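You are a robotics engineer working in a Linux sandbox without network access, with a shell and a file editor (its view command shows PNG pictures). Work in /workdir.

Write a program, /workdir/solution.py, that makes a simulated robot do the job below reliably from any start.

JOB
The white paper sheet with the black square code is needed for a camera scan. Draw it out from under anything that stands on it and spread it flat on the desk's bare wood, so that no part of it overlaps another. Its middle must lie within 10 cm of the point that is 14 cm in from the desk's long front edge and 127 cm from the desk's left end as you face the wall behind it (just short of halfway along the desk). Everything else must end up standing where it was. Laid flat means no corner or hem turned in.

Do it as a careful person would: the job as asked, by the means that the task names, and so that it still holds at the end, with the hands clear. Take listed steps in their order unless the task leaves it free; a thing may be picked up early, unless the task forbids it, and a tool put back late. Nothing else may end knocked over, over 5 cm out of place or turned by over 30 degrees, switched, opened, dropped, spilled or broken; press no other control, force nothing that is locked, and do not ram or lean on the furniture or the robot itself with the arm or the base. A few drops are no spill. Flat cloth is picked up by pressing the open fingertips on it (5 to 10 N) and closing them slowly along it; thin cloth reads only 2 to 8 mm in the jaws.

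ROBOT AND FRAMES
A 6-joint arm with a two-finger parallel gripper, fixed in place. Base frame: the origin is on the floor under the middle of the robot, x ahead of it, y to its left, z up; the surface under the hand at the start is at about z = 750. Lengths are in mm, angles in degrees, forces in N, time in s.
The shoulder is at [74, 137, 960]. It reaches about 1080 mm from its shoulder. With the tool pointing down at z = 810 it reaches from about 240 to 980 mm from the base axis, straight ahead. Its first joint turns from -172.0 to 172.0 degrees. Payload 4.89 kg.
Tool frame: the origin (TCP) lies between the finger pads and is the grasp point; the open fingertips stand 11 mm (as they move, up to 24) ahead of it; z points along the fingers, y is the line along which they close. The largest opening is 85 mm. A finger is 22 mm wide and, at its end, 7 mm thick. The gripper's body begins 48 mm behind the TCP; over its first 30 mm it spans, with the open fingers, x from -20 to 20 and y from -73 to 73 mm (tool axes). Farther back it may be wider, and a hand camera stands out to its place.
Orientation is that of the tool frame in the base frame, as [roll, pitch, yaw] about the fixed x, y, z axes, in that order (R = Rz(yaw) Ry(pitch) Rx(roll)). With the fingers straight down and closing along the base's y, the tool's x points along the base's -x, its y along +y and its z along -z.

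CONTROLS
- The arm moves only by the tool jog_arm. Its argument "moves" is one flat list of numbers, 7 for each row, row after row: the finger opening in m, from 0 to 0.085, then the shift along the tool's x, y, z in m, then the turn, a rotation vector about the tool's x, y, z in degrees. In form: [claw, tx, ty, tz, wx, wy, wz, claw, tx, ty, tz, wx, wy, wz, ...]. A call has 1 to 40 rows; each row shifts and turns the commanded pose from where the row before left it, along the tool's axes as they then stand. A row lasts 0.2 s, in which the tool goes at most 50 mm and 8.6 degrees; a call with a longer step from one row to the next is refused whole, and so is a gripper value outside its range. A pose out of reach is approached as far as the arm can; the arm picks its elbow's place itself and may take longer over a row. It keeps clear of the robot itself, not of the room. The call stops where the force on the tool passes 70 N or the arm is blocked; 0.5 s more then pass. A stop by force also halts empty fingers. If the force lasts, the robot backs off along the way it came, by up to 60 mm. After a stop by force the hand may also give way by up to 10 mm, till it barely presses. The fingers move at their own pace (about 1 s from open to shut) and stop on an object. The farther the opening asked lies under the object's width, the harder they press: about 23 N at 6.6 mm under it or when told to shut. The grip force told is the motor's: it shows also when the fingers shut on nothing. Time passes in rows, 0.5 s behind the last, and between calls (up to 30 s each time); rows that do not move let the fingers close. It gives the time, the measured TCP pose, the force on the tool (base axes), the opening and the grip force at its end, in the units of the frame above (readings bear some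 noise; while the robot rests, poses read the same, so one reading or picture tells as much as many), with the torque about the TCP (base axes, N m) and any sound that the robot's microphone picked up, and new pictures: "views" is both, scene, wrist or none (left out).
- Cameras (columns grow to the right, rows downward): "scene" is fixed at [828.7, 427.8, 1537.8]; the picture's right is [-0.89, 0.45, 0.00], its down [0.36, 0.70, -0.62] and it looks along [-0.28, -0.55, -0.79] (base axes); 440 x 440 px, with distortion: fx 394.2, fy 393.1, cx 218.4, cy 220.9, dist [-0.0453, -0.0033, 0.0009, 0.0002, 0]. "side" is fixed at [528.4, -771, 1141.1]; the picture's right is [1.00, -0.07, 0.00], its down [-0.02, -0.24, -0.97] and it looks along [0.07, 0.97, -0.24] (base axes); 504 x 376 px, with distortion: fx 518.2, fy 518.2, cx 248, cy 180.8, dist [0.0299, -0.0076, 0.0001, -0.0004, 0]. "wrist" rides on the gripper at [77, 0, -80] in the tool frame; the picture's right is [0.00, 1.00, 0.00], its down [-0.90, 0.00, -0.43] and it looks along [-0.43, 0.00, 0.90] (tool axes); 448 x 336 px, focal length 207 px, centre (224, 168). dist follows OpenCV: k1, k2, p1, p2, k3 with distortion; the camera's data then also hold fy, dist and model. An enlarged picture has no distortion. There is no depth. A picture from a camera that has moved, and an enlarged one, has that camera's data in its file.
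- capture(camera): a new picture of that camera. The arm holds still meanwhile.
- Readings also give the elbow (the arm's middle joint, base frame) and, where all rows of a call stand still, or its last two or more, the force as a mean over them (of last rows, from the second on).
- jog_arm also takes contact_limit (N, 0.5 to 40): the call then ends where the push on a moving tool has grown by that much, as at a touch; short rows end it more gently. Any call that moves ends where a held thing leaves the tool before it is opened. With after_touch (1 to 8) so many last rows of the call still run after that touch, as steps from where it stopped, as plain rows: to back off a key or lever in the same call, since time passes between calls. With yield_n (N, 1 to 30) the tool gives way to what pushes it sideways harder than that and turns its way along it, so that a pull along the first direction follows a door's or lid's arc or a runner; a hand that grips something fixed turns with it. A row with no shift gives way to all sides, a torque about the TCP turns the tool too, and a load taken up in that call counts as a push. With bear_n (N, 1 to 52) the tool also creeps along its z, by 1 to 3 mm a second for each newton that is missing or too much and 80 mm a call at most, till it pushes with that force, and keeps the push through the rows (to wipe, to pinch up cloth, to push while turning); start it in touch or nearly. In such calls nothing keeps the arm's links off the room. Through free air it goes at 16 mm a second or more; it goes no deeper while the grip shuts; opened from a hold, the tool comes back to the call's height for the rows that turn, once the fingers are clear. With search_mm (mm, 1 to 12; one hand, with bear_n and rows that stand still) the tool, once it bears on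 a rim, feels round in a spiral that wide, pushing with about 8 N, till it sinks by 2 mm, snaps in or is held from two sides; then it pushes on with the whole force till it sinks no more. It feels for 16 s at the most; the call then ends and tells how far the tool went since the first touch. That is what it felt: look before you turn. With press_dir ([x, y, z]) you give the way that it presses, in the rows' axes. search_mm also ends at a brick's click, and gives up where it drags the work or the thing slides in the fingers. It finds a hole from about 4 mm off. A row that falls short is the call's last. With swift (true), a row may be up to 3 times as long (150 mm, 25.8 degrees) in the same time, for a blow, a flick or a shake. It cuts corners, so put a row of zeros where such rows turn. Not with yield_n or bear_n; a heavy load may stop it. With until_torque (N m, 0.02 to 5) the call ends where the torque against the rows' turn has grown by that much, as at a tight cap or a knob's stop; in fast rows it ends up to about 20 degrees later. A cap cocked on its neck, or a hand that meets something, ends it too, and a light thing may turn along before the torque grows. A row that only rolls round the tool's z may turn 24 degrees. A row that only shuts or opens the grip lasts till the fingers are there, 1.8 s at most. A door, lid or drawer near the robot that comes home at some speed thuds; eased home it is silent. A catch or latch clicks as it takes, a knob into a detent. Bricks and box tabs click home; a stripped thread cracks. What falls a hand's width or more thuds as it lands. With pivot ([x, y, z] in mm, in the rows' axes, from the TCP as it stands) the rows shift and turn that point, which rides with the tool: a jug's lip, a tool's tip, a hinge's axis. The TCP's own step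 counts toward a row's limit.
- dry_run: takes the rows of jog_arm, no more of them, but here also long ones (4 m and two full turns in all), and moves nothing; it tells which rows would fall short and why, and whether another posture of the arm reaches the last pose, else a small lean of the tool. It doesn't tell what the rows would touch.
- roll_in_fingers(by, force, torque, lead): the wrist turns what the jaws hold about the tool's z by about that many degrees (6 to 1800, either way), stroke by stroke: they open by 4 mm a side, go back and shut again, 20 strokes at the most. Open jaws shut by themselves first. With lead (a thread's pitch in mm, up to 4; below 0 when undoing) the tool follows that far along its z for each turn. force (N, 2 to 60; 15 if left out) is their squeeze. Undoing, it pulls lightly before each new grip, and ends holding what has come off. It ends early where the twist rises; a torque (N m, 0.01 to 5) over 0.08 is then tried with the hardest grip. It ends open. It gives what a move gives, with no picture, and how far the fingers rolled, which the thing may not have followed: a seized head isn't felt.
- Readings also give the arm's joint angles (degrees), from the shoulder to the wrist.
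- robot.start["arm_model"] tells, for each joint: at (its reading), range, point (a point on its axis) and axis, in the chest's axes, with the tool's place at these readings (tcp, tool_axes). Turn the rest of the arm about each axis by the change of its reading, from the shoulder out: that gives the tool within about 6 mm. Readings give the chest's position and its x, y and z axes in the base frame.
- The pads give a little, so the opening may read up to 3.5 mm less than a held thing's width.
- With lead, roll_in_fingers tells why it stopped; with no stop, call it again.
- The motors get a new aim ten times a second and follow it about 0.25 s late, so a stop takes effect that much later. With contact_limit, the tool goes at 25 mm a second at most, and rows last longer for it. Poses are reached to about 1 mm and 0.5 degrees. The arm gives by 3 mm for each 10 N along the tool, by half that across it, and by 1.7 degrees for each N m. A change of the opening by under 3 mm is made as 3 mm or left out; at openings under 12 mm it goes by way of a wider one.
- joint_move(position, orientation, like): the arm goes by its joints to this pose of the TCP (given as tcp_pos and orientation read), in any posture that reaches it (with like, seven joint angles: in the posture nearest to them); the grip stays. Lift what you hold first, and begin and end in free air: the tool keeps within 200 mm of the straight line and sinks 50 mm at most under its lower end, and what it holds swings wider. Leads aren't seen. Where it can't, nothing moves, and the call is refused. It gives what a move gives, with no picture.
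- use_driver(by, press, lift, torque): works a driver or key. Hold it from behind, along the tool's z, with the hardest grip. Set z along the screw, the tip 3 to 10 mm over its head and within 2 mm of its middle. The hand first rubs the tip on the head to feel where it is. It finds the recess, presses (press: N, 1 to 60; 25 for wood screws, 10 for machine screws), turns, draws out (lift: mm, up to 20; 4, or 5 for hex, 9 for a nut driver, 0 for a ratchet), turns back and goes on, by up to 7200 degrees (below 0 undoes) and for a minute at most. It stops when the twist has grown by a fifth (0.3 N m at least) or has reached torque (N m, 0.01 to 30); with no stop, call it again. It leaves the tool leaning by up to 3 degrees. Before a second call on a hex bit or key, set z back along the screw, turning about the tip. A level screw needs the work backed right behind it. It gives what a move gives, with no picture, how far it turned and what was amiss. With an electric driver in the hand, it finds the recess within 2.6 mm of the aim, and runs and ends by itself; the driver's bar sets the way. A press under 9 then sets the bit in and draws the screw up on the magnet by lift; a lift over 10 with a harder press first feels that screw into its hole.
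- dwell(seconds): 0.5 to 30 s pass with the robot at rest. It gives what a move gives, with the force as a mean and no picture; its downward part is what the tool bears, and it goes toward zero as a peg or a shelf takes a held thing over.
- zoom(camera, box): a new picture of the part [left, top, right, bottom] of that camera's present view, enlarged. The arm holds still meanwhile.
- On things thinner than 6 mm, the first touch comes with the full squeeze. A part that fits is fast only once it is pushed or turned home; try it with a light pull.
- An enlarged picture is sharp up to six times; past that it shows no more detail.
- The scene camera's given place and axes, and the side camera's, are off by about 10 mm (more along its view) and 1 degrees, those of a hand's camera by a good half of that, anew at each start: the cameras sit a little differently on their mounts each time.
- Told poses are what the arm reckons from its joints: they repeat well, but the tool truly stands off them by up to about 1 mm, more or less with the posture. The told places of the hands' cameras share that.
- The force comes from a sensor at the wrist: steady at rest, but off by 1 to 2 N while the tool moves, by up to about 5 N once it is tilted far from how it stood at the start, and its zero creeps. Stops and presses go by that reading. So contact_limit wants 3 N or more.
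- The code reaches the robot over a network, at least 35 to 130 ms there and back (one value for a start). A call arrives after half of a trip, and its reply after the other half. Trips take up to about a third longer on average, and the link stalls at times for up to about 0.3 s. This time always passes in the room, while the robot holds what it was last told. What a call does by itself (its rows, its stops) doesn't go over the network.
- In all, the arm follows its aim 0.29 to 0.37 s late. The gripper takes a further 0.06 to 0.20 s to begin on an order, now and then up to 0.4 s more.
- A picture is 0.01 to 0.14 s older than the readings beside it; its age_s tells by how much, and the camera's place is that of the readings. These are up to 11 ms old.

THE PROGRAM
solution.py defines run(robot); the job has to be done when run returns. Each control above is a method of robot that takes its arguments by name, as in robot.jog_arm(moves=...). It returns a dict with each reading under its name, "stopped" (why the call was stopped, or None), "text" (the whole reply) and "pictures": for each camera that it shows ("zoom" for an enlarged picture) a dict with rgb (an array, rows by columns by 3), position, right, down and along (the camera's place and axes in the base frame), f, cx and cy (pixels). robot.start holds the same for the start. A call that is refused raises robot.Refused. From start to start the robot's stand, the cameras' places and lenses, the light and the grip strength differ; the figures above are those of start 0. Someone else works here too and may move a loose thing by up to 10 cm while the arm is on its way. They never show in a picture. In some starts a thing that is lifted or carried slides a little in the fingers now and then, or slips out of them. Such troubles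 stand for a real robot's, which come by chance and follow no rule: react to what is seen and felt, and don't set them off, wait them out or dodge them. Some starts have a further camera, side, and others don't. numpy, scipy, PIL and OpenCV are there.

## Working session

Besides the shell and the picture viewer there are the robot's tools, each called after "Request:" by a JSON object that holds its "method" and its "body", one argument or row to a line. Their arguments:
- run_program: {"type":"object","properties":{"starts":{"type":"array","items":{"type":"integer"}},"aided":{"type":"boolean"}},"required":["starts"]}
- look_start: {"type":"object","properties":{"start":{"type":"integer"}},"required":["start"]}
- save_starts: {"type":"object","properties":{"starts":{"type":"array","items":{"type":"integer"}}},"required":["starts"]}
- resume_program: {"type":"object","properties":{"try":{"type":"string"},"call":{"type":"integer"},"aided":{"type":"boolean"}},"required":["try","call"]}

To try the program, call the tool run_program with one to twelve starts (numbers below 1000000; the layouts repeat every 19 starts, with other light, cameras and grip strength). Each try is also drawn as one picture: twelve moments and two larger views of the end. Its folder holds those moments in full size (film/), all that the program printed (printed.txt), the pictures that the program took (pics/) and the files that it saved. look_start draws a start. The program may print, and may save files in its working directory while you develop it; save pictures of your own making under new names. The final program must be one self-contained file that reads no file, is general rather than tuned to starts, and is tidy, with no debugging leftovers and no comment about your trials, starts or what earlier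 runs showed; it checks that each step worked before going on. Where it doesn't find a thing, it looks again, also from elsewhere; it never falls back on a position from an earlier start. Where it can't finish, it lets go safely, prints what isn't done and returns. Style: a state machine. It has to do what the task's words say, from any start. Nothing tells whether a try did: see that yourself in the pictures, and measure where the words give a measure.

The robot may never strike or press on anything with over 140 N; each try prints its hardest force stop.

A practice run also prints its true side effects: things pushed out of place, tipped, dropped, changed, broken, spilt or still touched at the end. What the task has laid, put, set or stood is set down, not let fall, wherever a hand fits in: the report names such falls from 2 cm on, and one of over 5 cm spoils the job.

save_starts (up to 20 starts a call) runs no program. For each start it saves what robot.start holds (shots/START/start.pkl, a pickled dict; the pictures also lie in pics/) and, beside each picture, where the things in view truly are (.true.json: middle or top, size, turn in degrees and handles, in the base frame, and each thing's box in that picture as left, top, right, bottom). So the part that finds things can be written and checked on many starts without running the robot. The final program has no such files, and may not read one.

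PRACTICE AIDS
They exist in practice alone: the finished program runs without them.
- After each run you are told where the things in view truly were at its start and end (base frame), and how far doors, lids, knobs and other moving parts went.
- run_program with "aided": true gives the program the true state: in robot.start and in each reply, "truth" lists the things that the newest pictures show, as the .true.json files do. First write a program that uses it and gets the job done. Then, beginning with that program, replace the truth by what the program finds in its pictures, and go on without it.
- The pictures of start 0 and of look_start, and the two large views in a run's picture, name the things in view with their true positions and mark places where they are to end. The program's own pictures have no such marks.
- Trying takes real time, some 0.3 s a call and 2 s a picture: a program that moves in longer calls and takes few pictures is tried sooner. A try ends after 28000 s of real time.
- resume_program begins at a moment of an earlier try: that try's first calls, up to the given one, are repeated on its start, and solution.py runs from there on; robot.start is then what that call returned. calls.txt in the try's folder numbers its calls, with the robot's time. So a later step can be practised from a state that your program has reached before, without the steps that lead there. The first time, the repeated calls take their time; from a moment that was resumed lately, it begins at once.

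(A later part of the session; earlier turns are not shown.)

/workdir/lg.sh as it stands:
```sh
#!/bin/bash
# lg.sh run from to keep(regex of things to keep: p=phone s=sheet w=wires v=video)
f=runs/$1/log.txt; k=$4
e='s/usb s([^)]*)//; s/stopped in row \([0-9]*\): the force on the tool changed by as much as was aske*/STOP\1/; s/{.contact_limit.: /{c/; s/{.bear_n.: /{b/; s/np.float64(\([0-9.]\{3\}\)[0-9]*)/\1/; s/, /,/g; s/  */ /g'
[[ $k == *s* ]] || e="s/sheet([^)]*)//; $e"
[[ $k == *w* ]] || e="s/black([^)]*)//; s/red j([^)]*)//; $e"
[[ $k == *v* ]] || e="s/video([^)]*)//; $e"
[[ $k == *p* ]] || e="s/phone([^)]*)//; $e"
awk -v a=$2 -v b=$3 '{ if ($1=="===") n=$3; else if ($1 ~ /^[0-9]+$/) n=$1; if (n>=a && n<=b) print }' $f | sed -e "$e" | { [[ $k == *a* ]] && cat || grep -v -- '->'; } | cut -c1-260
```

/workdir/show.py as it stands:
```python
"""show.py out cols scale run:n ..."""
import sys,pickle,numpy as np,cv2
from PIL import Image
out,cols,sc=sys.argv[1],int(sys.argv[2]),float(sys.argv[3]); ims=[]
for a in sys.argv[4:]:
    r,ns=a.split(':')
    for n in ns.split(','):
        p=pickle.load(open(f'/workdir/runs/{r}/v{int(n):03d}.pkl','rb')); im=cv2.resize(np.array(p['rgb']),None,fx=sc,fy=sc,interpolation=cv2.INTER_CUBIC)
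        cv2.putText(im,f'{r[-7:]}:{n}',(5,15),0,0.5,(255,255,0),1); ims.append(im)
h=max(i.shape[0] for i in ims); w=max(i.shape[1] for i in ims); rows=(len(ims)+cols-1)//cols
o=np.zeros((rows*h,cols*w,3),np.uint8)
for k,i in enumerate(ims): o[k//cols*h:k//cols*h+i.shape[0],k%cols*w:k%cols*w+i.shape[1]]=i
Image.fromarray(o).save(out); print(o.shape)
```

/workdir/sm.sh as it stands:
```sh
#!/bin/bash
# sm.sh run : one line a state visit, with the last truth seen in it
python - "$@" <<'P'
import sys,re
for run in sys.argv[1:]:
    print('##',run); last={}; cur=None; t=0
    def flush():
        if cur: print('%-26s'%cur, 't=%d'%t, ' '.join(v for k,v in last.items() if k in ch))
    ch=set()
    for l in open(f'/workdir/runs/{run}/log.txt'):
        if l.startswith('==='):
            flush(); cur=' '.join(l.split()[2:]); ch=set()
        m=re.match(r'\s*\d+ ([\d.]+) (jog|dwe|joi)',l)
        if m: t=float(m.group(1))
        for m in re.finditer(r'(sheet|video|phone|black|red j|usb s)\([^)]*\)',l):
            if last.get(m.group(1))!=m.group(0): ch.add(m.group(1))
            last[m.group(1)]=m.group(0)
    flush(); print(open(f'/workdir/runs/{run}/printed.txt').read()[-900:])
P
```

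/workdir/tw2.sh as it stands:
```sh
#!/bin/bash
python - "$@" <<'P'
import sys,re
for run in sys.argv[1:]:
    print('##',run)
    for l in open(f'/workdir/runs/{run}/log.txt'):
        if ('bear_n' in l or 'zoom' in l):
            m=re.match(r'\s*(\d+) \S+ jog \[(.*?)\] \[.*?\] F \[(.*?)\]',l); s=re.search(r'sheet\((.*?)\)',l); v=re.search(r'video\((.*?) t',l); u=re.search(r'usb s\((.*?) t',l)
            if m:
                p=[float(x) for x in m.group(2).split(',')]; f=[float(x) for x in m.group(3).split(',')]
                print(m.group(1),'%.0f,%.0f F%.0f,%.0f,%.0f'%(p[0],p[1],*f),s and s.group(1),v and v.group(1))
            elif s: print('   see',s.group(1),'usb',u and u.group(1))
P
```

Request:
{"method": "run_program", "body": {
  "starts": [0,1,3,5,7,11],
  "aided": true
}}

```text
start 0: the program ran to its end; ended at 411 s after 239 calls; force stops 0; side effects: none; picture: runs/041_start0/film.png
truly, at the start (base frame, mm): marker sheet middle [917.0, 63.0, 753.0], its own corners [[877.0, 240.0, 753.0], [763.0, -34.0, 753.0], [957.0, -115.0, 753.0], [1071.0, 159.0, 754.0]], 100% lying open; desk front strip top [600.0, -320.0, 750.0], turned -90.0 degrees; lock nut middle [857.0, -106.0, 877.0], turned -90.0 degrees; aisle side propeller middle [851.0, -90.0, 870.0], turned -90.0 degrees; aisle side small motor middle [857.0, -106.0, 857.0], turned to 0.0 degrees (shut 0.0, open 360.0); propeller nut middle [659.0, 397.0, 907.0], turned -90.0 degrees; aisle side heavy motor middle [659.0, 397.0, 860.0], turned to -0.0 degrees (shut 0.0, open 360.0); phone middle [930.0, 24.0, 828.0], turned -93.0 degrees; inner whip aerial middle [962.0, 131.0, 875.0], turned to -0.0 degrees (shut 0.0, open 75.0); outer whip aerial middle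 [961.0, 207.0, 877.0], turned to -0.0 degrees (shut 0.0, open 75.0); video receiver middle [938.0, 172.0, 793.0], turned -89.0 degrees; usb stick middle [844.0, 294.0, 758.0], turned -4.0 degrees; phone stand middle [965.0, 22.0, 784.0], turned to 44.0 degrees (shut 0.0, open 44.0); propeller nut middle [1035.0, 64.0, 911.0], turned -90.0 degrees; inner heavy motor middle [1035.0, 64.0, 864.0], turned to -0.0 degrees (shut 0.0, open 360.0); cream flight battery middle [984.0, -91.0, 881.0], turned -90.0 degrees
truly, at the end (base frame, mm): marker sheet middle [614.0, -28.0, 750.0], its own corners [[509.0, 120.0, 750.0], [510.0, -177.0, 750.0], [720.0, -176.0, 750.0], [719.0, 121.0, 750.0]], 100% lying open; lock nut middle [856.0, -106.0, 877.0], turned -90.0 degrees; aisle side propeller middle [850.0, -90.0, 870.0], turned -90.0 degrees; aisle side small motor middle [856.0, -106.0, 857.0], turned to -0.0 degrees (shut 0.0, open 360.0); phone middle [936.0, 31.0, 828.0], turned -93.0 degrees; inner whip aerial middle [965.0, 131.0, 874.0], turned to -0.3 degrees (shut 0.0, open 75.0); receiver power button middle [942.0, 112.0, 825.0], slid to -0.0 (shut 0.0, open 1.0); receiver search button middle [938.0, 112.0, 811.0], slid to -0.0 (shut 0.0, open 1.0); receiver band button middle [934.0, 112.0, 798.0], slid to -0.0 (shut 0.0, open 1.0); receiver channel button middle [930.0, 112.0, 784.0], slid to -0.0 (shut 0.0, open 1.0); propeller nut middle [1034.0, 64.0, 911.0], turned -90.0 degrees; outer whip aerial middle [967.0, 208.0, 877.0], turned to -0.3 degrees (shut 0.0, open 75.0); receiver record button middle [925.0, 112.0, 770.0], slid to -0.0 (shut 0.0, open 1.0); cream flight battery middle [984.0, -91.0, 881.0], turned -90.0 degrees; phone stand middle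 [972.0, 29.0, 785.0], turned to 43.7 degrees (shut 0.0, open 44.0); video receiver middle [943.0, 173.0, 793.0], turned -91.0 degrees
truly, parts that move: aisle side small motor turns from 0 (shut) to 360 (open) degrees: 0 at the start, 0 to 0 on the way, -0 at the end; aisle side heavy motor turns from 0 (shut) to 360 (open) degrees: -0 at the start, -0 to -0 on the way, 0 at the end; inner whip aerial turns from 0 (shut) to 75 (open) degrees: -0 at the start, -0.3 to -0 on the way, -0.3 at the end; outer whip aerial turns from 0 (shut) to 75 (open) degrees: -0 at the start, -0.3 to -0 on the way, -0.3 at the end; phone stand turns from 0 (shut) to 44 (open) degrees: 44 at the start, 43.6 to 44 on the way, 43.7 at the end; inner heavy motor turns from 0 (shut) to 360 (open) degrees: -0 at the start, -0 to -0 on the way, 0 at the end; battery strap turns from 0 (shut) to 150 (open) degrees: -0 at the start, -0 to -0 on the way, -0 at the end; outer small motor turns from 0 (shut) to 360 (open) degrees: -0 at the start, -0 to -0 on the way, 0 at the end
Done: the sheet lies flat in its place and the other things are back where they were.

start 1: the program ran to its end; ended at 532 s after 357 calls; force stops 0; side effects: none; picture: runs/041_start1/film.png
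truly, at the start (base frame, mm): marker sheet middle [917.0, -37.0, 753.0], its own corners [[877.0, 140.0, 753.0], [763.0, -134.0, 753.0], [957.0, -215.0, 753.0], [1071.0, 60.0, 754.0]], 100% lying open; desk front strip top [600.0, -420.0, 750.0], turned -90.0 degrees
truly, at the end (base frame, mm): marker sheet middle [614.0, -134.0, 750.0], its own corners [[508.0, 14.0, 750.0], [511.0, -283.0, 750.0], [721.0, -281.0, 750.0], [718.0, 16.0, 750.0]], 100% lying open; desk front strip top [600.0, -420.0, 750.0], turned -90.0 degrees; lock nut middle [856.0, -206.0, 877.0], turned -90.0 degrees; aisle side propeller middle [850.0, -190.0, 870.0], turned -90.0 degrees; aisle side small motor middle [856.0, -206.0, 857.0], turned to -0.0 degrees (shut 0.0, open 360.0); phone middle [935.0, -69.0, 828.0], turned -93.0 degrees; inner whip aerial middle [964.0, 30.0, 874.0], turned to -0.3 degrees (shut 0.0, open 75.0); receiver power button middle [941.0, 10.0, 825.0], slid to -0.0 (shut 0.0, open 1.0); receiver search button middle [937.0, 11.0, 811.0], slid to -0.0 (shut 0.0, open 1.0); receiver band button middle [933.0, 11.0, 798.0], slid to -0.0 (shut 0.0, open 1.0); receiver channel button middle [929.0, 11.0, 784.0], slid to -0.0 (shut 0.0, open 1.0); propeller nut middle [1034.0, -36.0, 911.0], turned -90.0 degrees; outer whip aerial middle [967.0, 107.0, 877.0], turned to -0.3 degrees (shut 0.0, open 75.0); receiver record button middle [925.0, 11.0, 770.0], slid to -0.0 (shut 0.0, open 1.0); cream flight battery middle [984.0, -190.0, 881.0], turned -90.0 degrees; phone stand middle [971.0, -70.0, 784.0], turned to 44.0 degrees (shut 0.0, open 44.0)
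truly, parts that move: aisle side small motor turns from 0 (shut) to 360 (open) degrees: 0 at the start, 0 to 0 on the way, -0 at the end; battery strap turns from 0 (shut) to 150 (open) degrees: -0 at the start, -0 to -0 on the way, -0 at the end; receiver power button slides from 0 (shut) to 1 (open) mm: -0 at the start, -0 to -0 on the way, -0 at the end; outer small motor turns from 0 (shut) to 360 (open) degrees: -0 at the start, -0 to -0 on the way, 0 at the end; phone stand turns from 0 (shut) to 44 (open) degrees: 44 at the start, 43.8 to 44 on the way, 44 at the end; inner whip aerial turns from 0 (shut) to 75 (open) degrees: -0 at the start, -0.3 to -0 on the way, -0.3 at the end; receiver channel button slides from 0 (shut) to 1 (open) mm: -0 at the start, -0 to -0 on the way, -0 at the end; receiver search button slides from 0 (shut) to 1 (open) mm: -0 at the start, -0 to -0 on the way, -0 at the end
The phone has slipped; taking a new hold.
The phone has slipped; taking a new hold.
The phone has slipped; taking a new hold.
The phone has slipped; taking a new hold.
The phone has touched something; taking a new hold.
The phone has touched something; taking a new hold.
Done: the sheet lies flat in its place and the other things are back where they were.

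start 3: the program ran to its end; ended at 815 s after 475 calls; force stops 0; side effects: none; picture: runs/041_start3/film.png
truly, at the start (base frame, mm): marker sheet middle [917.0, 63.0, 753.0], its own corners [[877.0, 240.0, 753.0], [763.0, -34.0, 753.0], [957.0, -115.0, 753.0], [1071.0, 159.0, 754.0]], 100% lying open; desk front strip top [600.0, -320.0, 750.0], turned -90.0 degrees; aisle side propeller middle [851.0, -90.0, 870.0], turned -90.0 degrees; aisle side small motor middle [857.0, -106.0, 857.0], turned to 0.0 degrees (shut 0.0, open 360.0)
truly, at the end (base frame, mm): marker sheet middle [613.0, -31.0, 750.0], its own corners [[508.0, 117.0, 750.0], [508.0, -180.0, 750.0], [718.0, -180.0, 750.0], [718.0, 117.0, 750.0]], 100% lying open; desk front strip top [600.0, -320.0, 750.0], turned -90.0 degrees; lock nut middle [856.0, -106.0, 877.0], turned -90.0 degrees; aisle side propeller middle [850.0, -90.0, 870.0], turned -90.0 degrees; aisle side small motor middle [856.0, -106.0, 857.0], turned to -0.0 degrees (shut 0.0, open 360.0); phone middle [936.0, 32.0, 828.0], turned -93.0 degrees; inner whip aerial middle [969.0, 131.0, 874.0], turned to -0.6 degrees (shut 0.0, open 75.0); receiver power button middle [947.0, 111.0, 825.0], slid to -0.0 (shut 0.0, open 1.0); receiver search button middle [943.0, 111.0, 811.0], slid to -0.0 (shut 0.0, open 1.0); receiver band button middle [938.0, 111.0, 798.0], slid to -0.0 (shut 0.0, open 1.0); propeller nut middle [1034.0, 64.0, 911.0], turned -90.0 degrees; receiver channel button middle [934.0, 111.0, 784.0], slid to -0.0 (shut 0.0, open 1.0); outer whip aerial middle [969.0, 208.0, 877.0], turned to -0.6 degrees (shut 0.0, open 75.0); receiver record button middle [930.0, 111.0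, 770.0], slid to -0.0 (shut 0.0, open 1.0); cream flight battery middle [984.0, -91.0, 881.0], turned -90.0 degrees; phone stand middle [971.0, 30.0, 784.0], turned to 43.9 degrees (shut 0.0, open 44.0)
truly, parts that move: aisle side small motor turns from 0 (shut) to 360 (open) degrees: 0 at the start, 0 to 0 on the way, -0 at the end; battery strap turns from 0 (shut) to 150 (open) degrees: -0 at the start, -0 to -0 on the way, -0 at the end; phone stand turns from 0 (shut) to 44 (open) degrees: 44 at the start, 43.8 to 44 on the way, 43.9 at the end; inner whip aerial turns from 0 (shut) to 75 (open) degrees: -0 at the start, -0.6 to -0 on the way, -0.6 at the end; outer small motor turns from 0 (shut) to 360 (open) degrees: -0 at the start, -0 to -0 on the way, 0 at the end; receiver power button slides from 0 (shut) to 1 (open) mm: -0 at the start, -0 to -0 on the way, -0 at the end; receiver search button slides from 0 (shut) to 1 (open) mm: -0 at the start, -0 to -0 on the way, -0 at the end; receiver band button slides from 0 (shut) to 1 (open) mm: -0 at the start, -0 to -0 on the way, -0 at the end
The phone has slipped; taking a new hold.
The phone has slipped; taking a new hold.
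Not done: opening the receiver's stand as it was (it did not come right).

start 5: the program ran to its end; ended at 560 s after 352 calls; force stops 0; side effects: none; picture: runs/041_start5/film.png
truly, at the start (base frame, mm): marker sheet middle [917.0, 13.0, 753.0], its own corners [[877.0, 190.0, 753.0], [763.0, -84.0, 753.0], [957.0, -165.0, 753.0], [1071.0, 109.0, 754.0]], 100% lying open; desk front strip top [600.0, -370.0, 750.0], turned -90.0 degrees
truly, at the end (base frame, mm): marker sheet middle [614.0, -80.0, 751.0], its own corners [[507.0, 67.0, 750.0], [510.0, -230.0, 750.0], [720.0, -228.0, 750.0], [716.0, 69.0, 758.0]], 100% lying open; desk front strip top [600.0, -370.0, 750.0], turned -90.0 degrees; lock nut middle [856.0, -156.0, 877.0], turned -90.0 degrees; aisle side propeller middle [850.0, -140.0, 870.0], turned -90.0 degrees; aisle side small motor middle [856.0, -156.0, 857.0], turned to 0.0 degrees (shut 0.0, open 360.0); phone middle [933.0, -18.0, 828.0], turned -92.0 degrees; inner whip aerial middle [972.0, 83.0, 874.0], turned to -0.3 degrees (shut 0.0, open 75.0); receiver power button middle [951.0, 62.0, 825.0], slid to -0.0 (shut 0.0, open 1.0); receiver search button middle [947.0, 61.0, 811.0], slid to -0.0 (shut 0.0, open 1.0); propeller nut middle [1028.0, 13.0, 911.0], turned -91.0 degrees; receiver band button middle [943.0, 61.0, 798.0], slid to -0.0 (shut 0.0, open 1.0); receiver channel button middle [939.0, 61.0, 784.0], slid to -0.0 (shut 0.0, open 1.0); outer whip aerial middle [967.0, 160.0, 877.0], turned to -0.3 degrees (shut 0.0, open 75.0); receiver record button middle [935.0, 61.0, 770.0], slid to -0.0 (shut 0.0, open 1.0); phone stand middle [969.0, -20.0, 785.0], turned to 44.0 degrees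 (shut 0.0, open 44.0); cream flight battery middle [984.0, -141.0, 881.0], turned -90.0 degrees
truly, parts that move: aisle side small motor turns from 0 (shut) to 360 (open) degrees: 0 at the start, 0 to 0 on the way, 0 at the end; battery strap turns from 0 (shut) to 150 (open) degrees: -0 at the start, -0 to -0 on the way, -0 at the end; phone stand turns from 0 (shut) to 44 (open) degrees: 44 at the start, 43.8 to 44 on the way, 44 at the end; inner whip aerial turns from 0 (shut) to 75 (open) degrees: -0 at the start, -0.3 to -0 on the way, -0.3 at the end; outer small motor turns from 0 (shut) to 360 (open) degrees: -0 at the start, -0 to -0 on the way, 0 at the end; receiver power button slides from 0 (shut) to 1 (open) mm: -0 at the start, -0 to -0 on the way, -0 at the end; receiver search button slides from 0 (shut) to 1 (open) mm: -0 at the start, -0 to -0 on the way, -0 at the end; receiver band button slides from 0 (shut) to 1 (open) mm: -0 at the start, -0 to -0 on the way, -0 at the end
The phone has slipped; taking a new hold.
Setback in setting the phone aside: the phone is not in the fingers.
Setback in setting the phone aside: the phone is not in the fingers.
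Setback in setting the phone aside: the phone is not in the fingers.
Setback in setting the phone aside: the phone is not in the fingers.
Setback in setting the phone aside: the phone is not in the fingers.
The phone has slipped; taking a new hold.
The phone has touched something; taking a new hold.
Done: the sheet lies flat in its place and the other things are back where they were.

start 7: the program ran to its end; ended at 505 s after 301 calls; force stops 0; side effects: none; picture: runs/041_start7/film.png
truly, at the start (base frame, mm): marker sheet middle [917.0, -37.0, 753.0], its own corners [[877.0, 140.0, 753.0], [763.0, -134.0, 753.0], [957.0, -215.0, 753.0], [1071.0, 59.0, 754.0]], 100% lying open; desk front strip top [600.0, -420.0, 750.0], turned -90.0 degrees; propeller nut middle [659.0, 297.0, 907.0], turned -90.0 degrees; aisle side heavy motor middle [659.0, 297.0, 860.0], turned to -0.0 degrees (shut 0.0, open 360.0); usb stick middle [844.0, 194.0, 758.0], turned -4.0 degrees; outer whip aerial middle [961.0, 107.0, 877.0], turned to -0.0 degrees (shut 0.0, open 75.0)
truly, at the end (base frame, mm): marker sheet middle [611.0, -132.0, 750.0], its own corners [[505.0, 15.0, 751.0], [508.0, -282.0, 750.0], [718.0, -280.0, 750.0], [715.0, 17.0, 750.0]], 100% lying open; desk front strip top [600.0, -420.0, 750.0], turned -90.0 degrees; lock nut middle [856.0, -206.0, 877.0], turned -90.0 degrees; aisle side propeller middle [850.0, -190.0, 870.0], turned -90.0 degrees; aisle side small motor middle [856.0, -206.0, 857.0], turned to 0.0 degrees (shut 0.0, open 360.0); phone middle [932.0, -69.0, 828.0], turned -92.0 degrees; inner whip aerial middle [964.0, 31.0, 874.0], turned to -0.3 degrees (shut 0.0, open 75.0); receiver power button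 middle [942.0, 11.0, 825.0], slid to -0.0 (shut 0.0, open 1.0); receiver search button middle [938.0, 11.0, 811.0], slid to -0.0 (shut 0.0, open 1.0); receiver band button middle [934.0, 11.0, 798.0], slid to -0.0 (shut 0.0, open 1.0); receiver channel button middle [929.0, 11.0, 784.0], slid to -0.0 (shut 0.0, open 1.0); propeller nut middle [1034.0, -36.0, 911.0], turned -90.0 degrees; outer whip aerial middle [965.0, 108.0, 877.0], turned to -0.4 degrees (shut 0.0, open 75.0); receiver record button middle [925.0, 11.0, 770.0], slid to -0.0 (shut 0.0, open 1.0); phone stand middle [968.0, -70.0, 785.0], turned to 44.0 degrees (shut 0.0, open 44.0); cream flight battery middle [983.0, -191.0, 881.0], turned -90.0 degrees
truly, parts that move: aisle side heavy motor turns from 0 (shut) to 360 (open) degrees: -0 at the start, -0 to -0 on the way, 0 at the end; outer whip aerial turns from 0 (shut) to 75 (open) degrees: -0 at the start, -0.4 to -0 on the way, -0.4 at the end; aisle side small motor turns from 0 (shut) to 360 (open) degrees: 0 at the start, 0 to 0 on the way, 0 at the end; battery strap turns from 0 (shut) to 150 (open) degrees: -0 at the start, -0 to -0 on the way, -0 at the end; outer small motor turns from 0 (shut) to 360 (open) degrees: -0 at the start, -0 to -0 on the way, -0 at the end; phone stand turns from 0 (shut) to 44 (open) degrees: 44 at the start, 43.8 to 44 on the way, 44 at the end; inner whip aerial turns from 0 (shut) to 75 (open) degrees: -0 at the start, -0.3 to -0 on the way, -0.3 at the end; receiver power button slides from 0 (shut) to 1 (open) mm: -0 at the start, -0 to -0 on the way, -0 at the end
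The phone has slipped; taking a new hold.
The phone has slipped; taking a new hold.
Done: the sheet lies flat in its place and the other things are back where they were.

start 11: the program ran to its end; ended at 595 s after 362 calls; force stops 0; side effects: none; picture: runs/041_start11/film.png
truly, at the start (base frame, mm): marker sheet middle [917.0, 13.0, 753.0], its own corners [[877.0, 190.0, 753.0], [763.0, -84.0, 753.0], [957.0, -165.0, 753.0], [1071.0, 109.0, 754.0]], 100% lying open; desk front strip top [600.0, -370.0, 750.0], turned -90.0 degrees; propeller nut middle [659.0, 347.0, 907.0], turned -90.0 degrees; aisle side heavy motor middle [659.0, 347.0, 860.0], turned to -0.0 degrees (shut 0.0, open 360.0); usb stick middle [844.0, 244.0, 758.0], turned -4.0 degrees; outer whip aerial middle [961.0, 157.0, 877.0], turned to -0.0 degrees (shut 0.0, open 75.0); heavy drone middle [1020.0, 375.0, 952.0], turned -90.0 degrees
truly, at the end (base frame, mm): marker sheet middle [612.0, -76.0, 751.0], its own corners [[505.0, 70.0, 752.0], [510.0, -227.0, 750.0], [720.0, -223.0, 750.0], [713.0, 74.0, 758.0]], 100% lying open; desk front strip top [600.0, -370.0, 750.0], turned -90.0 degrees; lock nut middle [860.0, -153.0, 877.0], turned -91.0 degrees; aisle side propeller middle [854.0, -137.0, 870.0], turned -91.0 degrees; aisle side small motor middle [860.0, -153.0, 857.0], turned to -0.0 degrees (shut 0.0, open 360.0); phone middle [909.0, -13.0, 828.0], turned -93.0 degrees; cream flight battery middle [988.0, -141.0, 881.0], turned -91.0 degrees; battery strap middle [1011.0, -184.0, 901.0], turned to -0.0 degrees (shut 0.0, open 150.0); inner whip aerial middle [969.0, 72.0, 874.0], turned to -0.3 degrees (shut 0.0, open 75.0); phone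 stand middle [944.0, -15.0, 784.0], turned to 43.9 degrees (shut 0.0, open 44.0); propeller nut middle [1017.0, 13.0, 911.0], turned -95.0 degrees; inner heavy motor middle [1017.0, 13.0, 864.0], turned to -3.5 degrees (shut 0.0, open 360.0); lock nut middle [957.0, -332.0, 877.0], turned -91.0 degrees; long-legged drone middle [1017.0, -183.0, 828.0], turned -91.0 degrees; outer propeller middle [946.0, -343.0, 870.0], turned -91.0 degrees; outer small motor middle [957.0, -332.0, 857.0], turned to -0.0 degrees (shut 0.0, open 360.0)
truly, parts that move: aisle side heavy motor turns from 0 (shut) to 360 (open) degrees: -0 at the start, -0 to -0 on the way, -0 at the end; outer whip aerial turns from 0 (shut) to 75 (open) degrees: -0 at the start, -0.4 to -0 on the way, -0.4 at the end; aisle side small motor turns from 0 (shut) to 360 (open) degrees: 0 at the start, 0 to 0 on the way, -0 at the end; battery strap turns from 0 (shut) to 150 (open) degrees: -0 at the start, -0 to -0 on the way, -0 at the end; phone stand turns from 0 (shut) to 44 (open) degrees: 44 at the start, 43.3 to 44 on the way, 43.9 at the end; inner whip aerial turns from 0 (shut) to 75 (open) degrees: -0 at the start, -0.3 to -0 on the way, -0.3 at the end; receiver power button slides from 0 (shut) to 1 (open) mm: -0 at the start, -0 to -0 on the way, -0 at the end; receiver search button slides from 0 (shut) to 1 (open) mm: -0 at the start, -0 to -0 on the way, -0 at the end
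The phone has touched something; taking a new hold.
The phone has touched something; taking a new hold.
The phone has slipped; taking a new hold.
The phone has slipped; taking a new hold.
The phone has touched something; taking a new hold.
Setback in putting the phone back: the phone is not in sight.
Setback in putting the phone back: the phone is not in sight.
Setback in putting the phone back: the phone is not in sight.
Setback in putting the phone back: the phone is not in sight.
Setback in putting the phone back: the phone is not in sight.
Setback in putting the phone back: the phone is not in sight.
Not done: putting the phone back (the phone is not in sight).
```

```bash
cd /workdir; cat > sm2.sh <<'E'
#!/bin/bash
./sm.sh "$@" | sed 's/  */ /g; s/usb s(84[34],[0-9]*,758 y86 t90)//; s/,793 / /; s/,75[345])/)/g' | grep '(\|##' | cut -c1-170
E
chmod +x sm2.sh; ./sm2.sh 041_start11 041_start5; ./sm2.sh 041_start3 | sed -n '4,22p'
```

```text
## 041_start11
0 FIND_SHEET t=2 sheet(917,12,-22.6 top754 c0=753)
2 CALIBRATE t=25 phone(930,-26,828 y-3 t77) video(938,122 y1 t73)
25 PARK_PHONE t=80 sheet(917,12,-22.6 top754 c0=753) phone(889,-10,829 y-3 t81) video(938,122 y1 t73) black(1005,27) red j(1016,25)
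51 PARK_PHONE t=108 sheet(918,12,-22.0 top764 c0=753) phone(882,-7,829 y-4 t81) video(939,122 y1 t73) black(1006,28,760) 
73 PARK_PHONE t=141 sheet(918,12,-22.0 top764 c0=753) phone(839,-5,828 y-1 t77)
100 PARK_PHONE t=191 phone(701,-330,826 y-3 t81)
131 PARK_PHONE t=192 phone(709,-330,825 y-3 t77)
133 DRAW_SHEET t=227 sheet(805,25,-23.9 top762 c0=754) video(828,134 y0 t73) black(896,38) red j(907,37) usb s(839,245,758 y78 t90)
149 DRAW_SHEET t=242 sheet(779,20,-27.6 top758 c0=753) video(810,127 y-4 t73) black(872,27) red j(883,25)
158 DRAW_SHEET t=243 sheet(779,20,-27.6 top758 c0=752)
162 RETURN_WIRES t=312 sheet(781,20,-27.6 top758 c0=752) video(812,127 y-4 t73) black(1005,27) red j(1007,26)
195 FREE_SHEET t=350 sheet(823,19,-24.2 top760 c0=756) video(940,132 y1 t79)
211 FREE_SHEET t=370 sheet(736,21,-24.8 top758 c0=754) video(876,133 y-42 t79)
222 FREE_SHEET t=398 sheet(736,21,-25.1 top759 c0=752) video(941,114 y1 t79)
241 OPEN_STAND t=422 video(945,114 y1 t73)
253 LAY_SHEET t=448 sheet(616,-84,-0.2 top758 c0=752)
263 LAY_SHEET t=452 sheet(615,-84,-0.4 top758 c0=752)
267 RETURN_PHONE t=490 sheet(612,-76,1.2 top758 c0=752) phone(707,-250,826 y-3 t81)
290 RETURN_PHONE t=540 phone(904,-13,829 y-3 t81)
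322 RETURN_PHONE t=555 phone(909,-13,828 y-3 t77)
Not done: putting the phone back (the phone is not in sight).
## 041_start5
0 FIND_SHEET t=1 sheet(917,12,-22.6 top754 c0=753)
2 CALIBRATE t=22 phone(930,-26,828 y-3 t77) video(938,122 y1 t73)
25 PARK_PHONE t=68 phone(932,-10,829 y-5 t81) black(1006,26) red j(1017,24)
48 PARK_PHONE t=85 phone(937,-9,828 y-6 t77)
60 PARK_PHONE t=103 phone(937,-10,828 y-6 t77)
84 PARK_PHONE t=137 phone(937,-9,828 y-6 t77)
96 PARK_PHONE t=154 phone(937,-8,828 y-6 t77)
108 PARK_PHONE t=206 phone(698,-328,826 y-3 t81)
143 PARK_PHONE t=207 phone(705,-328,825 y-3 t77)
145 DRAW_SHEET t=239 sheet(802,24,-23.3 top760 c0=753) video(826,133 y0 t73) black(895,36) red j(906,34) usb s(836,246,758 y70 t90)
161 DRAW_SHEET t=253 sheet(782,19,-24.9 top756 c0=751) video(808,128 y-2 t73) black(875,29) red j(886,26)
174 RETURN_WIRES t=318 sheet(782,19,-25.0 top756 c0=751) black(999,33) red j(1008,27)
207 FREE_SHEET t=354 sheet(831,20,-23.5 top758 c0=753) video(939,132 y1 t80)
224 FREE_SHEET t=374 sheet(741,18,-26.7 top756 c0=750) video(865,123 y-37 t80)
235 FREE_SHEET t=401 sheet(741,19,-26.8 top762 c0=750) video(941,123 y4 t80)
249 FREE_SHEET t=405 video(934,122,792 y4 t90)
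255 OPEN_STAND t=428 video(946,123 y4 t73)
267 LAY_SHEET t=452 sheet(614,-83,0.3 top758 c0=750)
281 RETURN_PHONE t=491 sheet(613,-80,0.7 top758 c0=750) phone(703,-260,826 y-3 t81)
305 RETURN_PHONE t=542 phone(930,-18,829 y-2 t81)
338 RETURN_PHONE t=543 phone(933,-18,828 y-2 t78)
25 PARK_PHONE t=95 phone(701,-198,826 y-3 t81) black(1006,76) red j(1017,74)
60 PARK_PHONE t=123 phone(696,-276,826 y-3 t81)
81 PARK_PHONE t=124 phone(704,-276,825 y-3 t77)
83 DRAW_SHEET t=157 sheet(799,75,-23.3 top759 c0=752) video(822,184 y0 t73) usb s(834,296,758 y66 t90) black(892,87) red j(903,85)
99 DRAW_SHEET t=171 sheet(780,70,-25.5 top754 c0=752) video(807,178 y-2 t73) black(874,78) red j(885,75)
112 RETURN_WIRES t=239 sheet(780,70,-25.6 top754 c0=752) video(808,178 y-2 t73) black(1006,75) red j(1009,74)
145 FREE_SHEET t=277 sheet(803,67,-23.6 top754 c0=753) video(940,182 y1 t79) usb s(835,296,758 y66 t90)
162 FREE_SHEET t=297 sheet(716,72,-23.4 top754 c0=750) video(891,192 y-41 t78)
173 FREE_SHEET t=321 sheet(716,72,-23.3 top754 c0=750) video(941,173 y0 t78)
192 OPEN_STAND t=345 video(945,173 y0 t73)
202 OPEN_STAND t=363 video(945,173 y0 t73)
272 OPEN_STAND t=488 black(1007,75)
302 OPEN_STAND t=542 red j(1010,74)
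332 OPEN_STAND t=596 video(946,173 y0 t73)
342 OPEN_STAND t=614 video(946,173 y0 t73)
392 LAY_SHEET t=707 sheet(613,-32,0.0 top750 c0=750)
406 RETURN_PHONE t=745 phone(713,-277,826 y0 t80)
428 RETURN_PHONE t=799 phone(932,32,829 y-4 t81)
463 RETURN_PHONE t=800 phone(936,32,828 y-3 t77)
```

```bash
cd /workdir; cat > tl.py <<'E'
import sys,glob,pickle
for run in sys.argv[2:]:
    last={}; out=[]
    for f in sorted(glob.glob(f'/workdir/runs/{run}/v*.pkl')):
        for t in pickle.load(open(f,'rb'))['truth']:
            if t['name'] in sys.argv[1].split(','):
                k=t['name']; v=(int(t['centre'][0]),int(t['centre'][1]),t.get('yaw'))
                if k not in last or max(abs(v[0]-last[k][0]),abs(v[1]-last[k][1]))>1: out.append('%s %s%s'%(f[-7:-4],k[:7],v)); last[k]=v
    print(run,'; '.join(out))
E
python tl.py "inner heavy motor,usb stick,aisle side small motor" 041_start{0,1,3,5,7,11}; ./lg.sh 041_start11 33 50 psv | cut -c1-230 | grep -v capture; grep stance runs/041_start3/log.txt | sed -n '4,14p'
```

```text
041_start0 005 aisle s(857, -106, None); 015 inner h(1035, 64, None); 048 usb sti(844, 294, -4.0); 146 usb sti(836, 296, -20.0)
041_start1 005 aisle s(857, -206, None); 015 inner h(1035, -36, None); 054 usb sti(844, 195, -4.0); 220 usb sti(836, 196, -22.0)
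041_start3 005 aisle s(857, -106, None); 013 usb sti(844, 294, -4.0); 015 inner h(1035, 64, None); 166 usb sti(835, 296, -24.0)
041_start5 005 aisle s(857, -156, None); 015 inner h(1035, 14, None); 174 inner h(1028, 13, None); 226 usb sti(836, 246, -20.0)
041_start7 005 aisle s(857, -206, None); 015 inner h(1035, -36, None); 048 usb sti(844, 194, -4.0); 165 usb sti(835, 196, -22.0)
041_start11 005 aisle s(857, -156, None); 015 inner h(1035, 14, None); 053 usb sti(844, 244, -4.0); 162 inner h(993, 13, None); 195 inner h(1017, 13, None); 309 usb sti(839, 245, -12.0); 316 aisle s(860, -153, None)
 33 zoom sheet(917,12,-22.6 top754 c0=753) phone(930,-26,828 y-3 t77) video(938,122,793 y1 t73) 
 34 60.4 jog [926.8,-25.5,807.6] [-179.9,-78.3,-3.2] F [0.1,1.5,0.0] op 85.1 0.0 {c6.0} sheet(917,12,-22.6 top754 c0=753) phone(930,-26,828 y-3 t77) video(938,122,793 y1 t73)
 35 62.1 jog [926.7,-25.6,807.6] [-179.8,-78.3,-3.3] F [0.1,1.1,0.4] op 72.0 44.0 
 held True [929.2 -25.4 827.7 -3.1 76.6] seat [20.2 -0.3 -1.6] -1.7
 37 63.5 jog [931.3,-26.9,816.9] [-179.4,-80.6,-3.2] F [0.2,1.6,-1.6] op 72.0 43.2 {c5.0} sheet(917,12,-22.6 top754 c0=753) phone(934,-27,838 y-3 t79) 
 held True [933. -26.6 837.2 -2.6 79.1] seat [20.3 -0.4 -1.7] -1.5
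 39 65.0 jog [928.3,-18.8,815.7] [-179.1,-80.6,-4.0] F [0.1,1.7,-1.9] op 72.0 43.4 {c5.0} sheet(917,12,-22.6 top754 c0=753) phone(931,-19,837 y-3 t79) video(938,122,793 y1 t73)
 held True [930. -18.5 835.9 -3.1 79.1] seat [20.2 -0.4 -1.7] -1.5
 41 66.5 jog [927.9,-10.4,817.0] [-179.1,-80.6,-4.0] F [0.2,0.7,-2.6] op 72.0 43.5 {c5.0} sheet(917,12,-22.6 top754 c0=753) phone(931,-10,838 y-3 t79) video(938,122,793 y1 t73)
 held True [929.8 -10.2 837.2 -3.1 79.2] seat [20.2 -0.4 -1.5] -1.4
 43 70.3 jog [868.8,-10.2,817.9] [178.4,-80.5,-1.5] F [-1.4,1.1,0.6] op 72.0 43.3 {c5.0} STOP15 sheet(917,12,-22.6 top755 c0=753) phone(878,-10,828 y-3 t77) video(938,122,793 y1 t73) 
 44 71.4 jog [878.2,-9.0,818.0] [178.2,-80.6,-1.4] F [-3.1,1.1,3.1] op 72.0 43.6 
 held True [885.6 -9. 827.9 -3.2 76.9] seat [10.9 -0.3 5.7] -3.7
 46 73.1 jog [880.3,-9.7,823.0] [-178.6,-84.5,-4.6] F [0.2,0.7,-1.6] op 72.0 43.7 {c5.0} sheet(917,12,-22.6 top754 c0=753) phone(888,-10,834 y-3 t81) video(938,122,793 y1 t73) 
 47 74.9 jog [880.3,-9.6,817.9] [-179.0,-84.6,-4.2] F [0.6,1.6,0.0] op 72.0 44.7 {c3.0} STOP6 sheet(917,12,-22.6 top754 c0=753) phone(889,-10,829 y-3 t81) video(938,122,793 y1 t73) 
 held True [887.4 -9.7 828.5 -3.2 80.8] seat [11.2 -0.3 6.1] -3.8
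 49 76.5 jog [880.3,-9.7,818.0] [-179.0,-84.6,-4.2] F [0.8,1.4,-0.4] op 85.1 0.0 
 50 78.6 jog [801.1,-5.2,825.7] [-179.0,-84.5,-4.2] F [0.0,1.9,0.6] op 85.1 0.1 
    stance [890.8 191.4 793.1 -40.7  78.7]
    stance [940.4 170.4 793.1   0.1  79.9]
    stance [940.6 170.7 793.1   0.1  79.9]
    stance [940.7 170.8 793.1   0.1  80.5]
    stance [944.6 170.6 793.1   0.1  76. ]
    stance [944.7 170.3 793.1   0.2  76.4]
    stance [944.6 170.4 793.1   0.1  76.4]
    stance [944.8 170.4 793.1   0.1  76.1]
    stance [944.7 170.3 793.1   0.2  76.3]
    stance [944.7 170.6 793.1   0.   76. ]
    stance [945.  170.5 793.1   0.1  76.4]
```

```bash
cd /workdir; ./lg.sh 041_start5 33 60 p | cut -c1-200 | grep -v '^[0-9 ]*capture'; ./tw2.sh 041_start5 | sed -n '/^15[0-9]/p'
```

```text
 33 zoom phone(930,-26,828 y-3 t77) 
 34 55.0 jog [927.1,-26.6,808.9] [179.7,-78.2,-2.4] F [-2.6,-0.5,-0.5] op 85.3 0.0 {c6.0} phone(930,-26,828 y-3 t77) 
 35 56.5 jog [927.0,-26.5,809.1] [179.8,-78.2,-2.9] F [-2.5,-0.6,-0.2] op 72.0 36.2 
 held True [931.8 -26.6 827. -3.1 76.7] seat [18.5 -0.2 1. ] -1.5
 37 57.8 jog [931.5,-26.6,817.9] [-178.3,-80.5,-4.4] F [-2.2,-0.3,-2.1] op 72.0 35.8 {c5.0} phone(934,-26,837 y-3 t79) 
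 held True [935.5 -26.6 835.8 -2.7 79. ] seat [18.3 -0.2 1. ] -1.5
 39 59.0 jog [926.9,-18.6,817.7] [-178.4,-80.5,-4.3] F [-2.1,-1.0,-2.2] op 72.0 35.3 {c5.0} phone(929,-18,837 y-3 t79) 
 held True [930.3 -18.5 836.1 -2.7 79.2] seat [18.7 -0.3 0.3] -1.3
 41 60.3 jog [927.3,-10.1,819.0] [178.6,-80.6,-1.4] F [-3.0,-1.7,1.8] op 72.4 26.0 {c5.0} phone(931,-10,828 y-5 t77) 
 held True [932.5 -10.2 827.4 -2.8 76.8] seat [ 9.2 -0.1 3.8] -3.8
 43 61.8 jog [928.1,-9.7,824.7] [178.6,-84.4,-1.3] F [-2.2,-0.5,-2.1] op 72.4 35.7 {c5.0} phone(931,-9,834 y-5 t81) 
 44 63.5 jog [928.3,-9.7,819.3] [178.9,-84.4,-1.6] F [-2.8,-0.6,-0.7] op 72.4 35.9 {c3.0} STOP5 phone(932,-10,829 y-5 t81) 
 held True [933.3 -9.6 827.8 -2.7 80.5] seat [ 8.9 -0.3 4.1] -3.9
 46 65.0 jog [928.3,-9.7,819.3] [178.9,-84.4,-1.6] F [-2.9,-0.2,-0.6] op 85.3 0.0 
 47 66.9 jog [848.7,-6.0,827.1] [178.9,-84.4,-1.6] F [-2.0,0.1,-0.2] op 85.3 0.0 
 48 68.6 jog [739.1,-0.3,877.9] [-179.1,-78.3,-3.6] F [-2.1,-0.3,-0.5] op 85.3 0.0 
=== call 48 PARK_PHONE
 49 69.5 jog [738.5,-1.4,878.0] [-179.3,-77.8,-3.4] F [-2.0,0.2,-1.1] op 85.3 0.1 
 50 zoom phone(936,-10,828 y-6 t77) 
 51 71.0 jog [743.3,9.0,878.7] [177.8,-77.9,-3.7] F [-2.6,0.0,-0.1] op 85.3 0.0 
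 52 zoom phone(936,-10,828 y-6 t77) 
 53 73.2 jog [824.6,1.0,830.4] [-179.5,-78.2,-6.4] F [-2.3,-0.2,-0.8] op 85.3 0.1 
 54 zoom phone(936,-10,828 y-6 t77) 
 55 79.1 jog [934.4,-9.4,807.9] [-179.7,-77.9,-5.7] F [-2.4,-0.2,-0.7] op 85.3 0.0 {c6.0} phone(936,-10,828 y-6 t77) 
 56 80.6 jog [934.2,-9.5,808.0] [-179.6,-78.0,-5.9] F [-3.1,-0.1,-0.5] op 72.0 35.6 
 held False [938.3 -10.7 827.2 -5.5 77. ] seat [19.7 0.7 0.1] -1.0
 58 82.3 jog [934.2,-9.5,808.0] [-179.6,-78.0,-5.9] F [-2.7,0.1,-0.8] op 85.3 0.0 
 59 84.2 jog [857.1,-2.3,825.0] [-179.6,-78.0,-5.9] F [-1.6,-0.1,-0.5] op 85.3 0.1 
 60 85.9 jog [744.9,8.4,878.1] [-179.6,-77.9,-5.9] F [-2.2,-0.2,-1.2] op 85.3 0.0 
=== call 60 PARK_PHONE
154 892,130 F-4,-1,20 917,12,-22.6 top754 c0=753 939,122,793 y1
155 882,135 F20,-7,20 909,14,-23.1 top766 c0=756 932,125,793 y1
156 848,146 F12,-5,20 870,26,-24.4 top761 c0=753 896,135,793 y-1
157 828,150 F10,-3,22 854,30,-22.3 top756 c0=754 876,140,793 y1
158 802,147 F10,1,20 828,29,-22.9 top756 c0=753 850,138,793 y0
159 777,141 F11,2,23 802,24,-23.3 top760 c0=753 826,133,793 y0
```

```bash
cd /workdir; python show.py /tmp/a.png 3 1.1 041_start5:57,42 041_start3:204 041_start11:324,160,162; ls runs/041_start11/v3[2-6]*.pkl | xargs -n1 basename | tr '\n' ' '
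```

```text
(740, 1479, 3)
v324.pkl v328.pkl v330.pkl v332.pkl v334.pkl v336.pkl v338.pkl v340.pkl v342.pkl v344.pkl v346.pkl v348.pkl v350.pkl v352.pkl v354.pkl v356.pkl v358.pkl v360.pkl v362.pkl 
```

View /tmp/a.png

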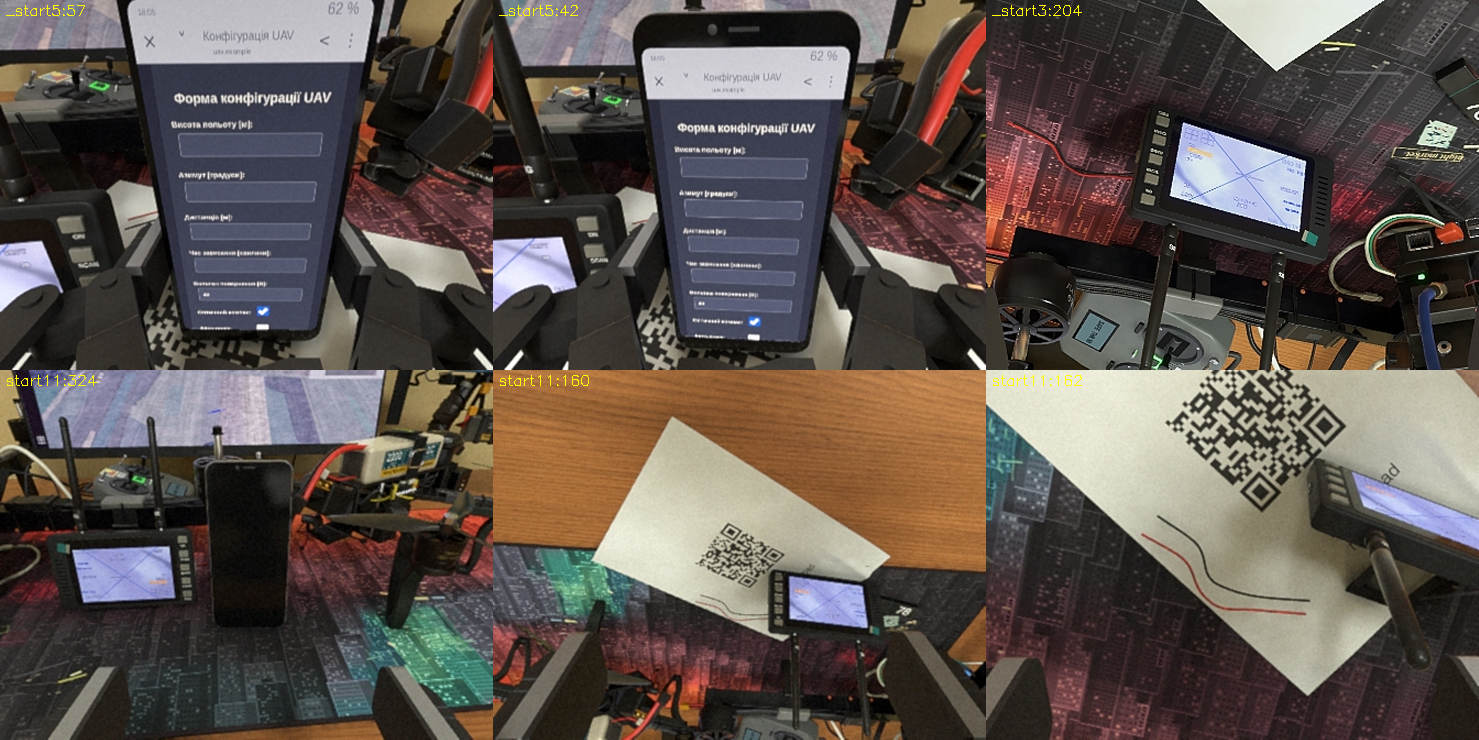

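```bash
cd /workdir; ./lg.sh 041_start11 292 324 p | cut -c1-190 | grep -v '^[0-9 ]*capture'; python - <<'E'
import glob,pickle,json
names=set()
for f in glob.glob('/workdir/runs/0[34]*/v*.pkl'):
    for t in pickle.load(open(f,'rb'))['truth']:
        if 'phone' in t['name'] and t['name'] not in names: names.add(t['name']); print(f,t)
print([t for t in pickle.load(open('/workdir/runs/041_start11/v324.pkl','rb'))['truth'] if 'phone' in t['name']])
E
ls runs/041_start11/v3[012]*.pkl | xargs -n1 basename | tr '\n' ' '
```

```text
292 zoom phone(715,-251,825 y-3 t77)
293 492.7 jog [518.7,-243.1,878.5] [179.9,-77.9,-2.7] F [-0.1,1.2,0.2] op 85.1 0.0 
294 zoom phone(715,-251,825 y-3 t77)
295 495.0 jog [600.2,-244.4,832.4] [179.4,-78.4,-1.8] F [0.4,1.0,-0.4] op 85.1 0.0 
296 zoom phone(715,-251,825 y-3 t77)
297 501.0 jog [710.6,-251.3,808.9] [178.8,-77.9,-1.6] F [0.0,1.3,0.4] op 85.1 0.1 {c6.0} phone(715,-251,825 y-3 t77) 
298 502.7 jog [710.5,-251.3,808.9] [-179.0,-77.8,-3.7] F [-0.7,1.9,0.3] op 72.0 43.5 
 held True [ 714.1 -251.2 824.6 -2.7 76.8] seat [16.1 -0.3 0.2] -1.0
300 504.3 jog [711.9,-251.1,821.0] [179.8,-79.9,-2.6] F [-0.2,1.2,-1.6] op 72.0 43.6 {c5.0} phone(716,-251,838 y-3 t79)
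 held True [ 714.8 -251. 836.7 -2.8 79. ] seat [16. -0.2 0.1] -0.9
302 505.9 jog [699.9,-250.8,820.8] [179.8,-80.0,-2.7] F [0.8,1.9,-1.2] op 72.0 43.8 {c5.0} phone(704,-251,837 y-3 t79)
 held True [ 702.9 -250.7 836.9 -2.9 79.1] seat [16.4 -0.3 0.2] -0.9
304 510.2 jog [703.6,-170.8,820.4] [180.0,-80.0,-3.3] F [0.4,0.9,-1.6] op 72.0 43.4 {c5.0} phone(708,-171,837 y-3 t79)
 held True [ 706.5 -170.6 836.4 -3.3 78.9] seat [16.2 -0.3 0.1] -1.1
306 514.5 jog [708.1,-91.3,819.6] [180.0,-80.0,-3.3] F [0.3,1.4,-1.7] op 72.0 44.2 {c5.0} phone(712,-91,836 y-3 t79) 
 held True [711. -90.7 835.7 -3.3 78.9] seat [16.3 -0.7 0. ] -1.1
308 518.7 jog [713.1,-12.5,821.2] [180.0,-79.9,-2.8] F [0.4,0.9,-0.8] op 72.0 44.0 {c5.0} phone(718,-13,834 y-3 t78) 
 held True [716.1 -12.2 833.2 -2.8 78.2] seat [12.3 -0.4 0.9] -1.7
310 522.8 jog [783.5,-12.8,824.2] [177.7,-80.5,-1.0] F [0.1,0.6,-1.0] op 72.0 43.8 {c5.0} phone(788,-13,837 y-3 t79) 
 held True [786.9 -12.6 836.1 -3.3 78.6] seat [12.3 -0.3 1.3] -1.9
312 526.8 jog [855.2,-12.6,824.9] [-179.5,-80.9,-3.5] F [0.1,1.1,-1.6] op 72.0 43.9 {c5.0} phone(859,-13,838 y-3 t79) 
 held True [858.3 -12.3 837.2 -3. 79.1] seat [12.6 -0.4 1.1] -1.8
314 530.6 jog [911.0,-11.7,824.2] [178.9,-81.1,-1.9] F [0.6,3.8,-1.4] op 72.0 44.3 {c5.0} STOP14 phone(915,-12,837 y-3 t79) 
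315 531.6 jog [900.4,-13.4,825.3] [179.6,-81.2,-2.8] F [0.2,1.6,-1.5] op 72.0 43.8 
 held False [903.4 -13.1 837.6 -3.2 79.4] seat [12.6 -0.4 1.1] -1.8
317 532.8 jog [900.5,-12.9,822.3] [-177.9,-82.6,-5.2] F [0.1,1.5,-1.3] op 72.0 43.7 {c5.0} phone(904,-13,835 y-3 t81) 
318 534.7 jog [900.4,-13.0,816.5] [-178.7,-82.7,-4.4] F [0.3,1.4,0.9] op 72.0 43.9 {c3.0} STOP6 phone(904,-13,829 y-3 t81) 
 held False [903.1 -12.7 828.9 -3.1 80.9] seat [12.6 -0.4 1.1] -1.8
320 536.4 jog [900.4,-13.0,816.5] [-178.5,-82.7,-4.6] F [0.3,1.4,0.0] op 85.1 0.2 
321 538.4 jog [821.9,-9.5,826.6] [-178.5,-82.7,-4.6] F [-0.2,1.0,0.1] op 85.1 0.0 
322 540.2 jog [708.8,-2.1,878.4] [-179.3,-77.9,-3.9] F [-0.1,0.9,-0.2] op 85.1 0.1 
=== call 322 RETURN_PHONE
323 541.3 jog [710.0,-2.2,878.6] [-179.3,-77.9,-3.9] F [-0.1,1.2,-0.3] op 85.1 0.0 
324 zoom phone(909,-13,828 y-3 t77) 
/workdir/runs/039_start2/v040.pkl {'name': 'phone', 'centre': [929.0, -10.0, 837.0], 'size': [72.0, 152.0, 8.0], 'yaw': -94.0, 'tilt': 79, 'foot_top_z': [761.0, 913.0]}
/workdir/runs/039_start2/v040.pkl {'name': 'phone power button', 'centre': [932.0, -46.0, 862.0], 'handles': [[932.0, -47.0, 862.0]], 'moves': 'slides', 'axis': [0.07, 1.0, -0.01], 'now': -0.0, 'shut_open': [0.0, 1.0]}
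/workdir/runs/039_start2/v218.pkl {'name': 'phone charging pad', 'centre': [865.0, -650.0, 754.0], 'size': [104.0, 104.0, 9.0], 'yaw': -90.0, 'tilt': 0, 'foot_top_z': [750.0, 759.0]}
/workdir/runs/035_start8/v005.pkl {'name': 'phone stand', 'centre': [965.0, -28.0, 784.0], 'handles': [[980.0, -29.0, 759.0]], 'moves': 'turns', 'axis': [-0.05, -1.0, 0.0], 'pivot': [937.0, -27.0, 831.0], 'now': 44.0, 'shut_open': [0.0, 44.0]}
[{'name': 'phone', 'centre': [909.0, -13.0, 828.0], 'size': [72.0, 152.0, 8.0], 'yaw': -93.0, 'tilt': 77, 'foot_top_z': [753.0, 903.0]}, {'name': 'phone stand', 'centre': [944.0, -15.0, 784.0], 'handles': [[959.0, -15.0, 759.0]], 'moves': 'turns', 'axis': [-0.05, -1.0, 0.0], 'pivot': [916.0, -13.0, 831.0], 'now': 43.9, 'shut_open': [0.0, 44.0]}]
v301.pkl v303.pkl v305.pkl v307.pkl v309.pkl v311.pkl v313.pkl v316.pkl v319.pkl v324.pkl v328.pkl 
```

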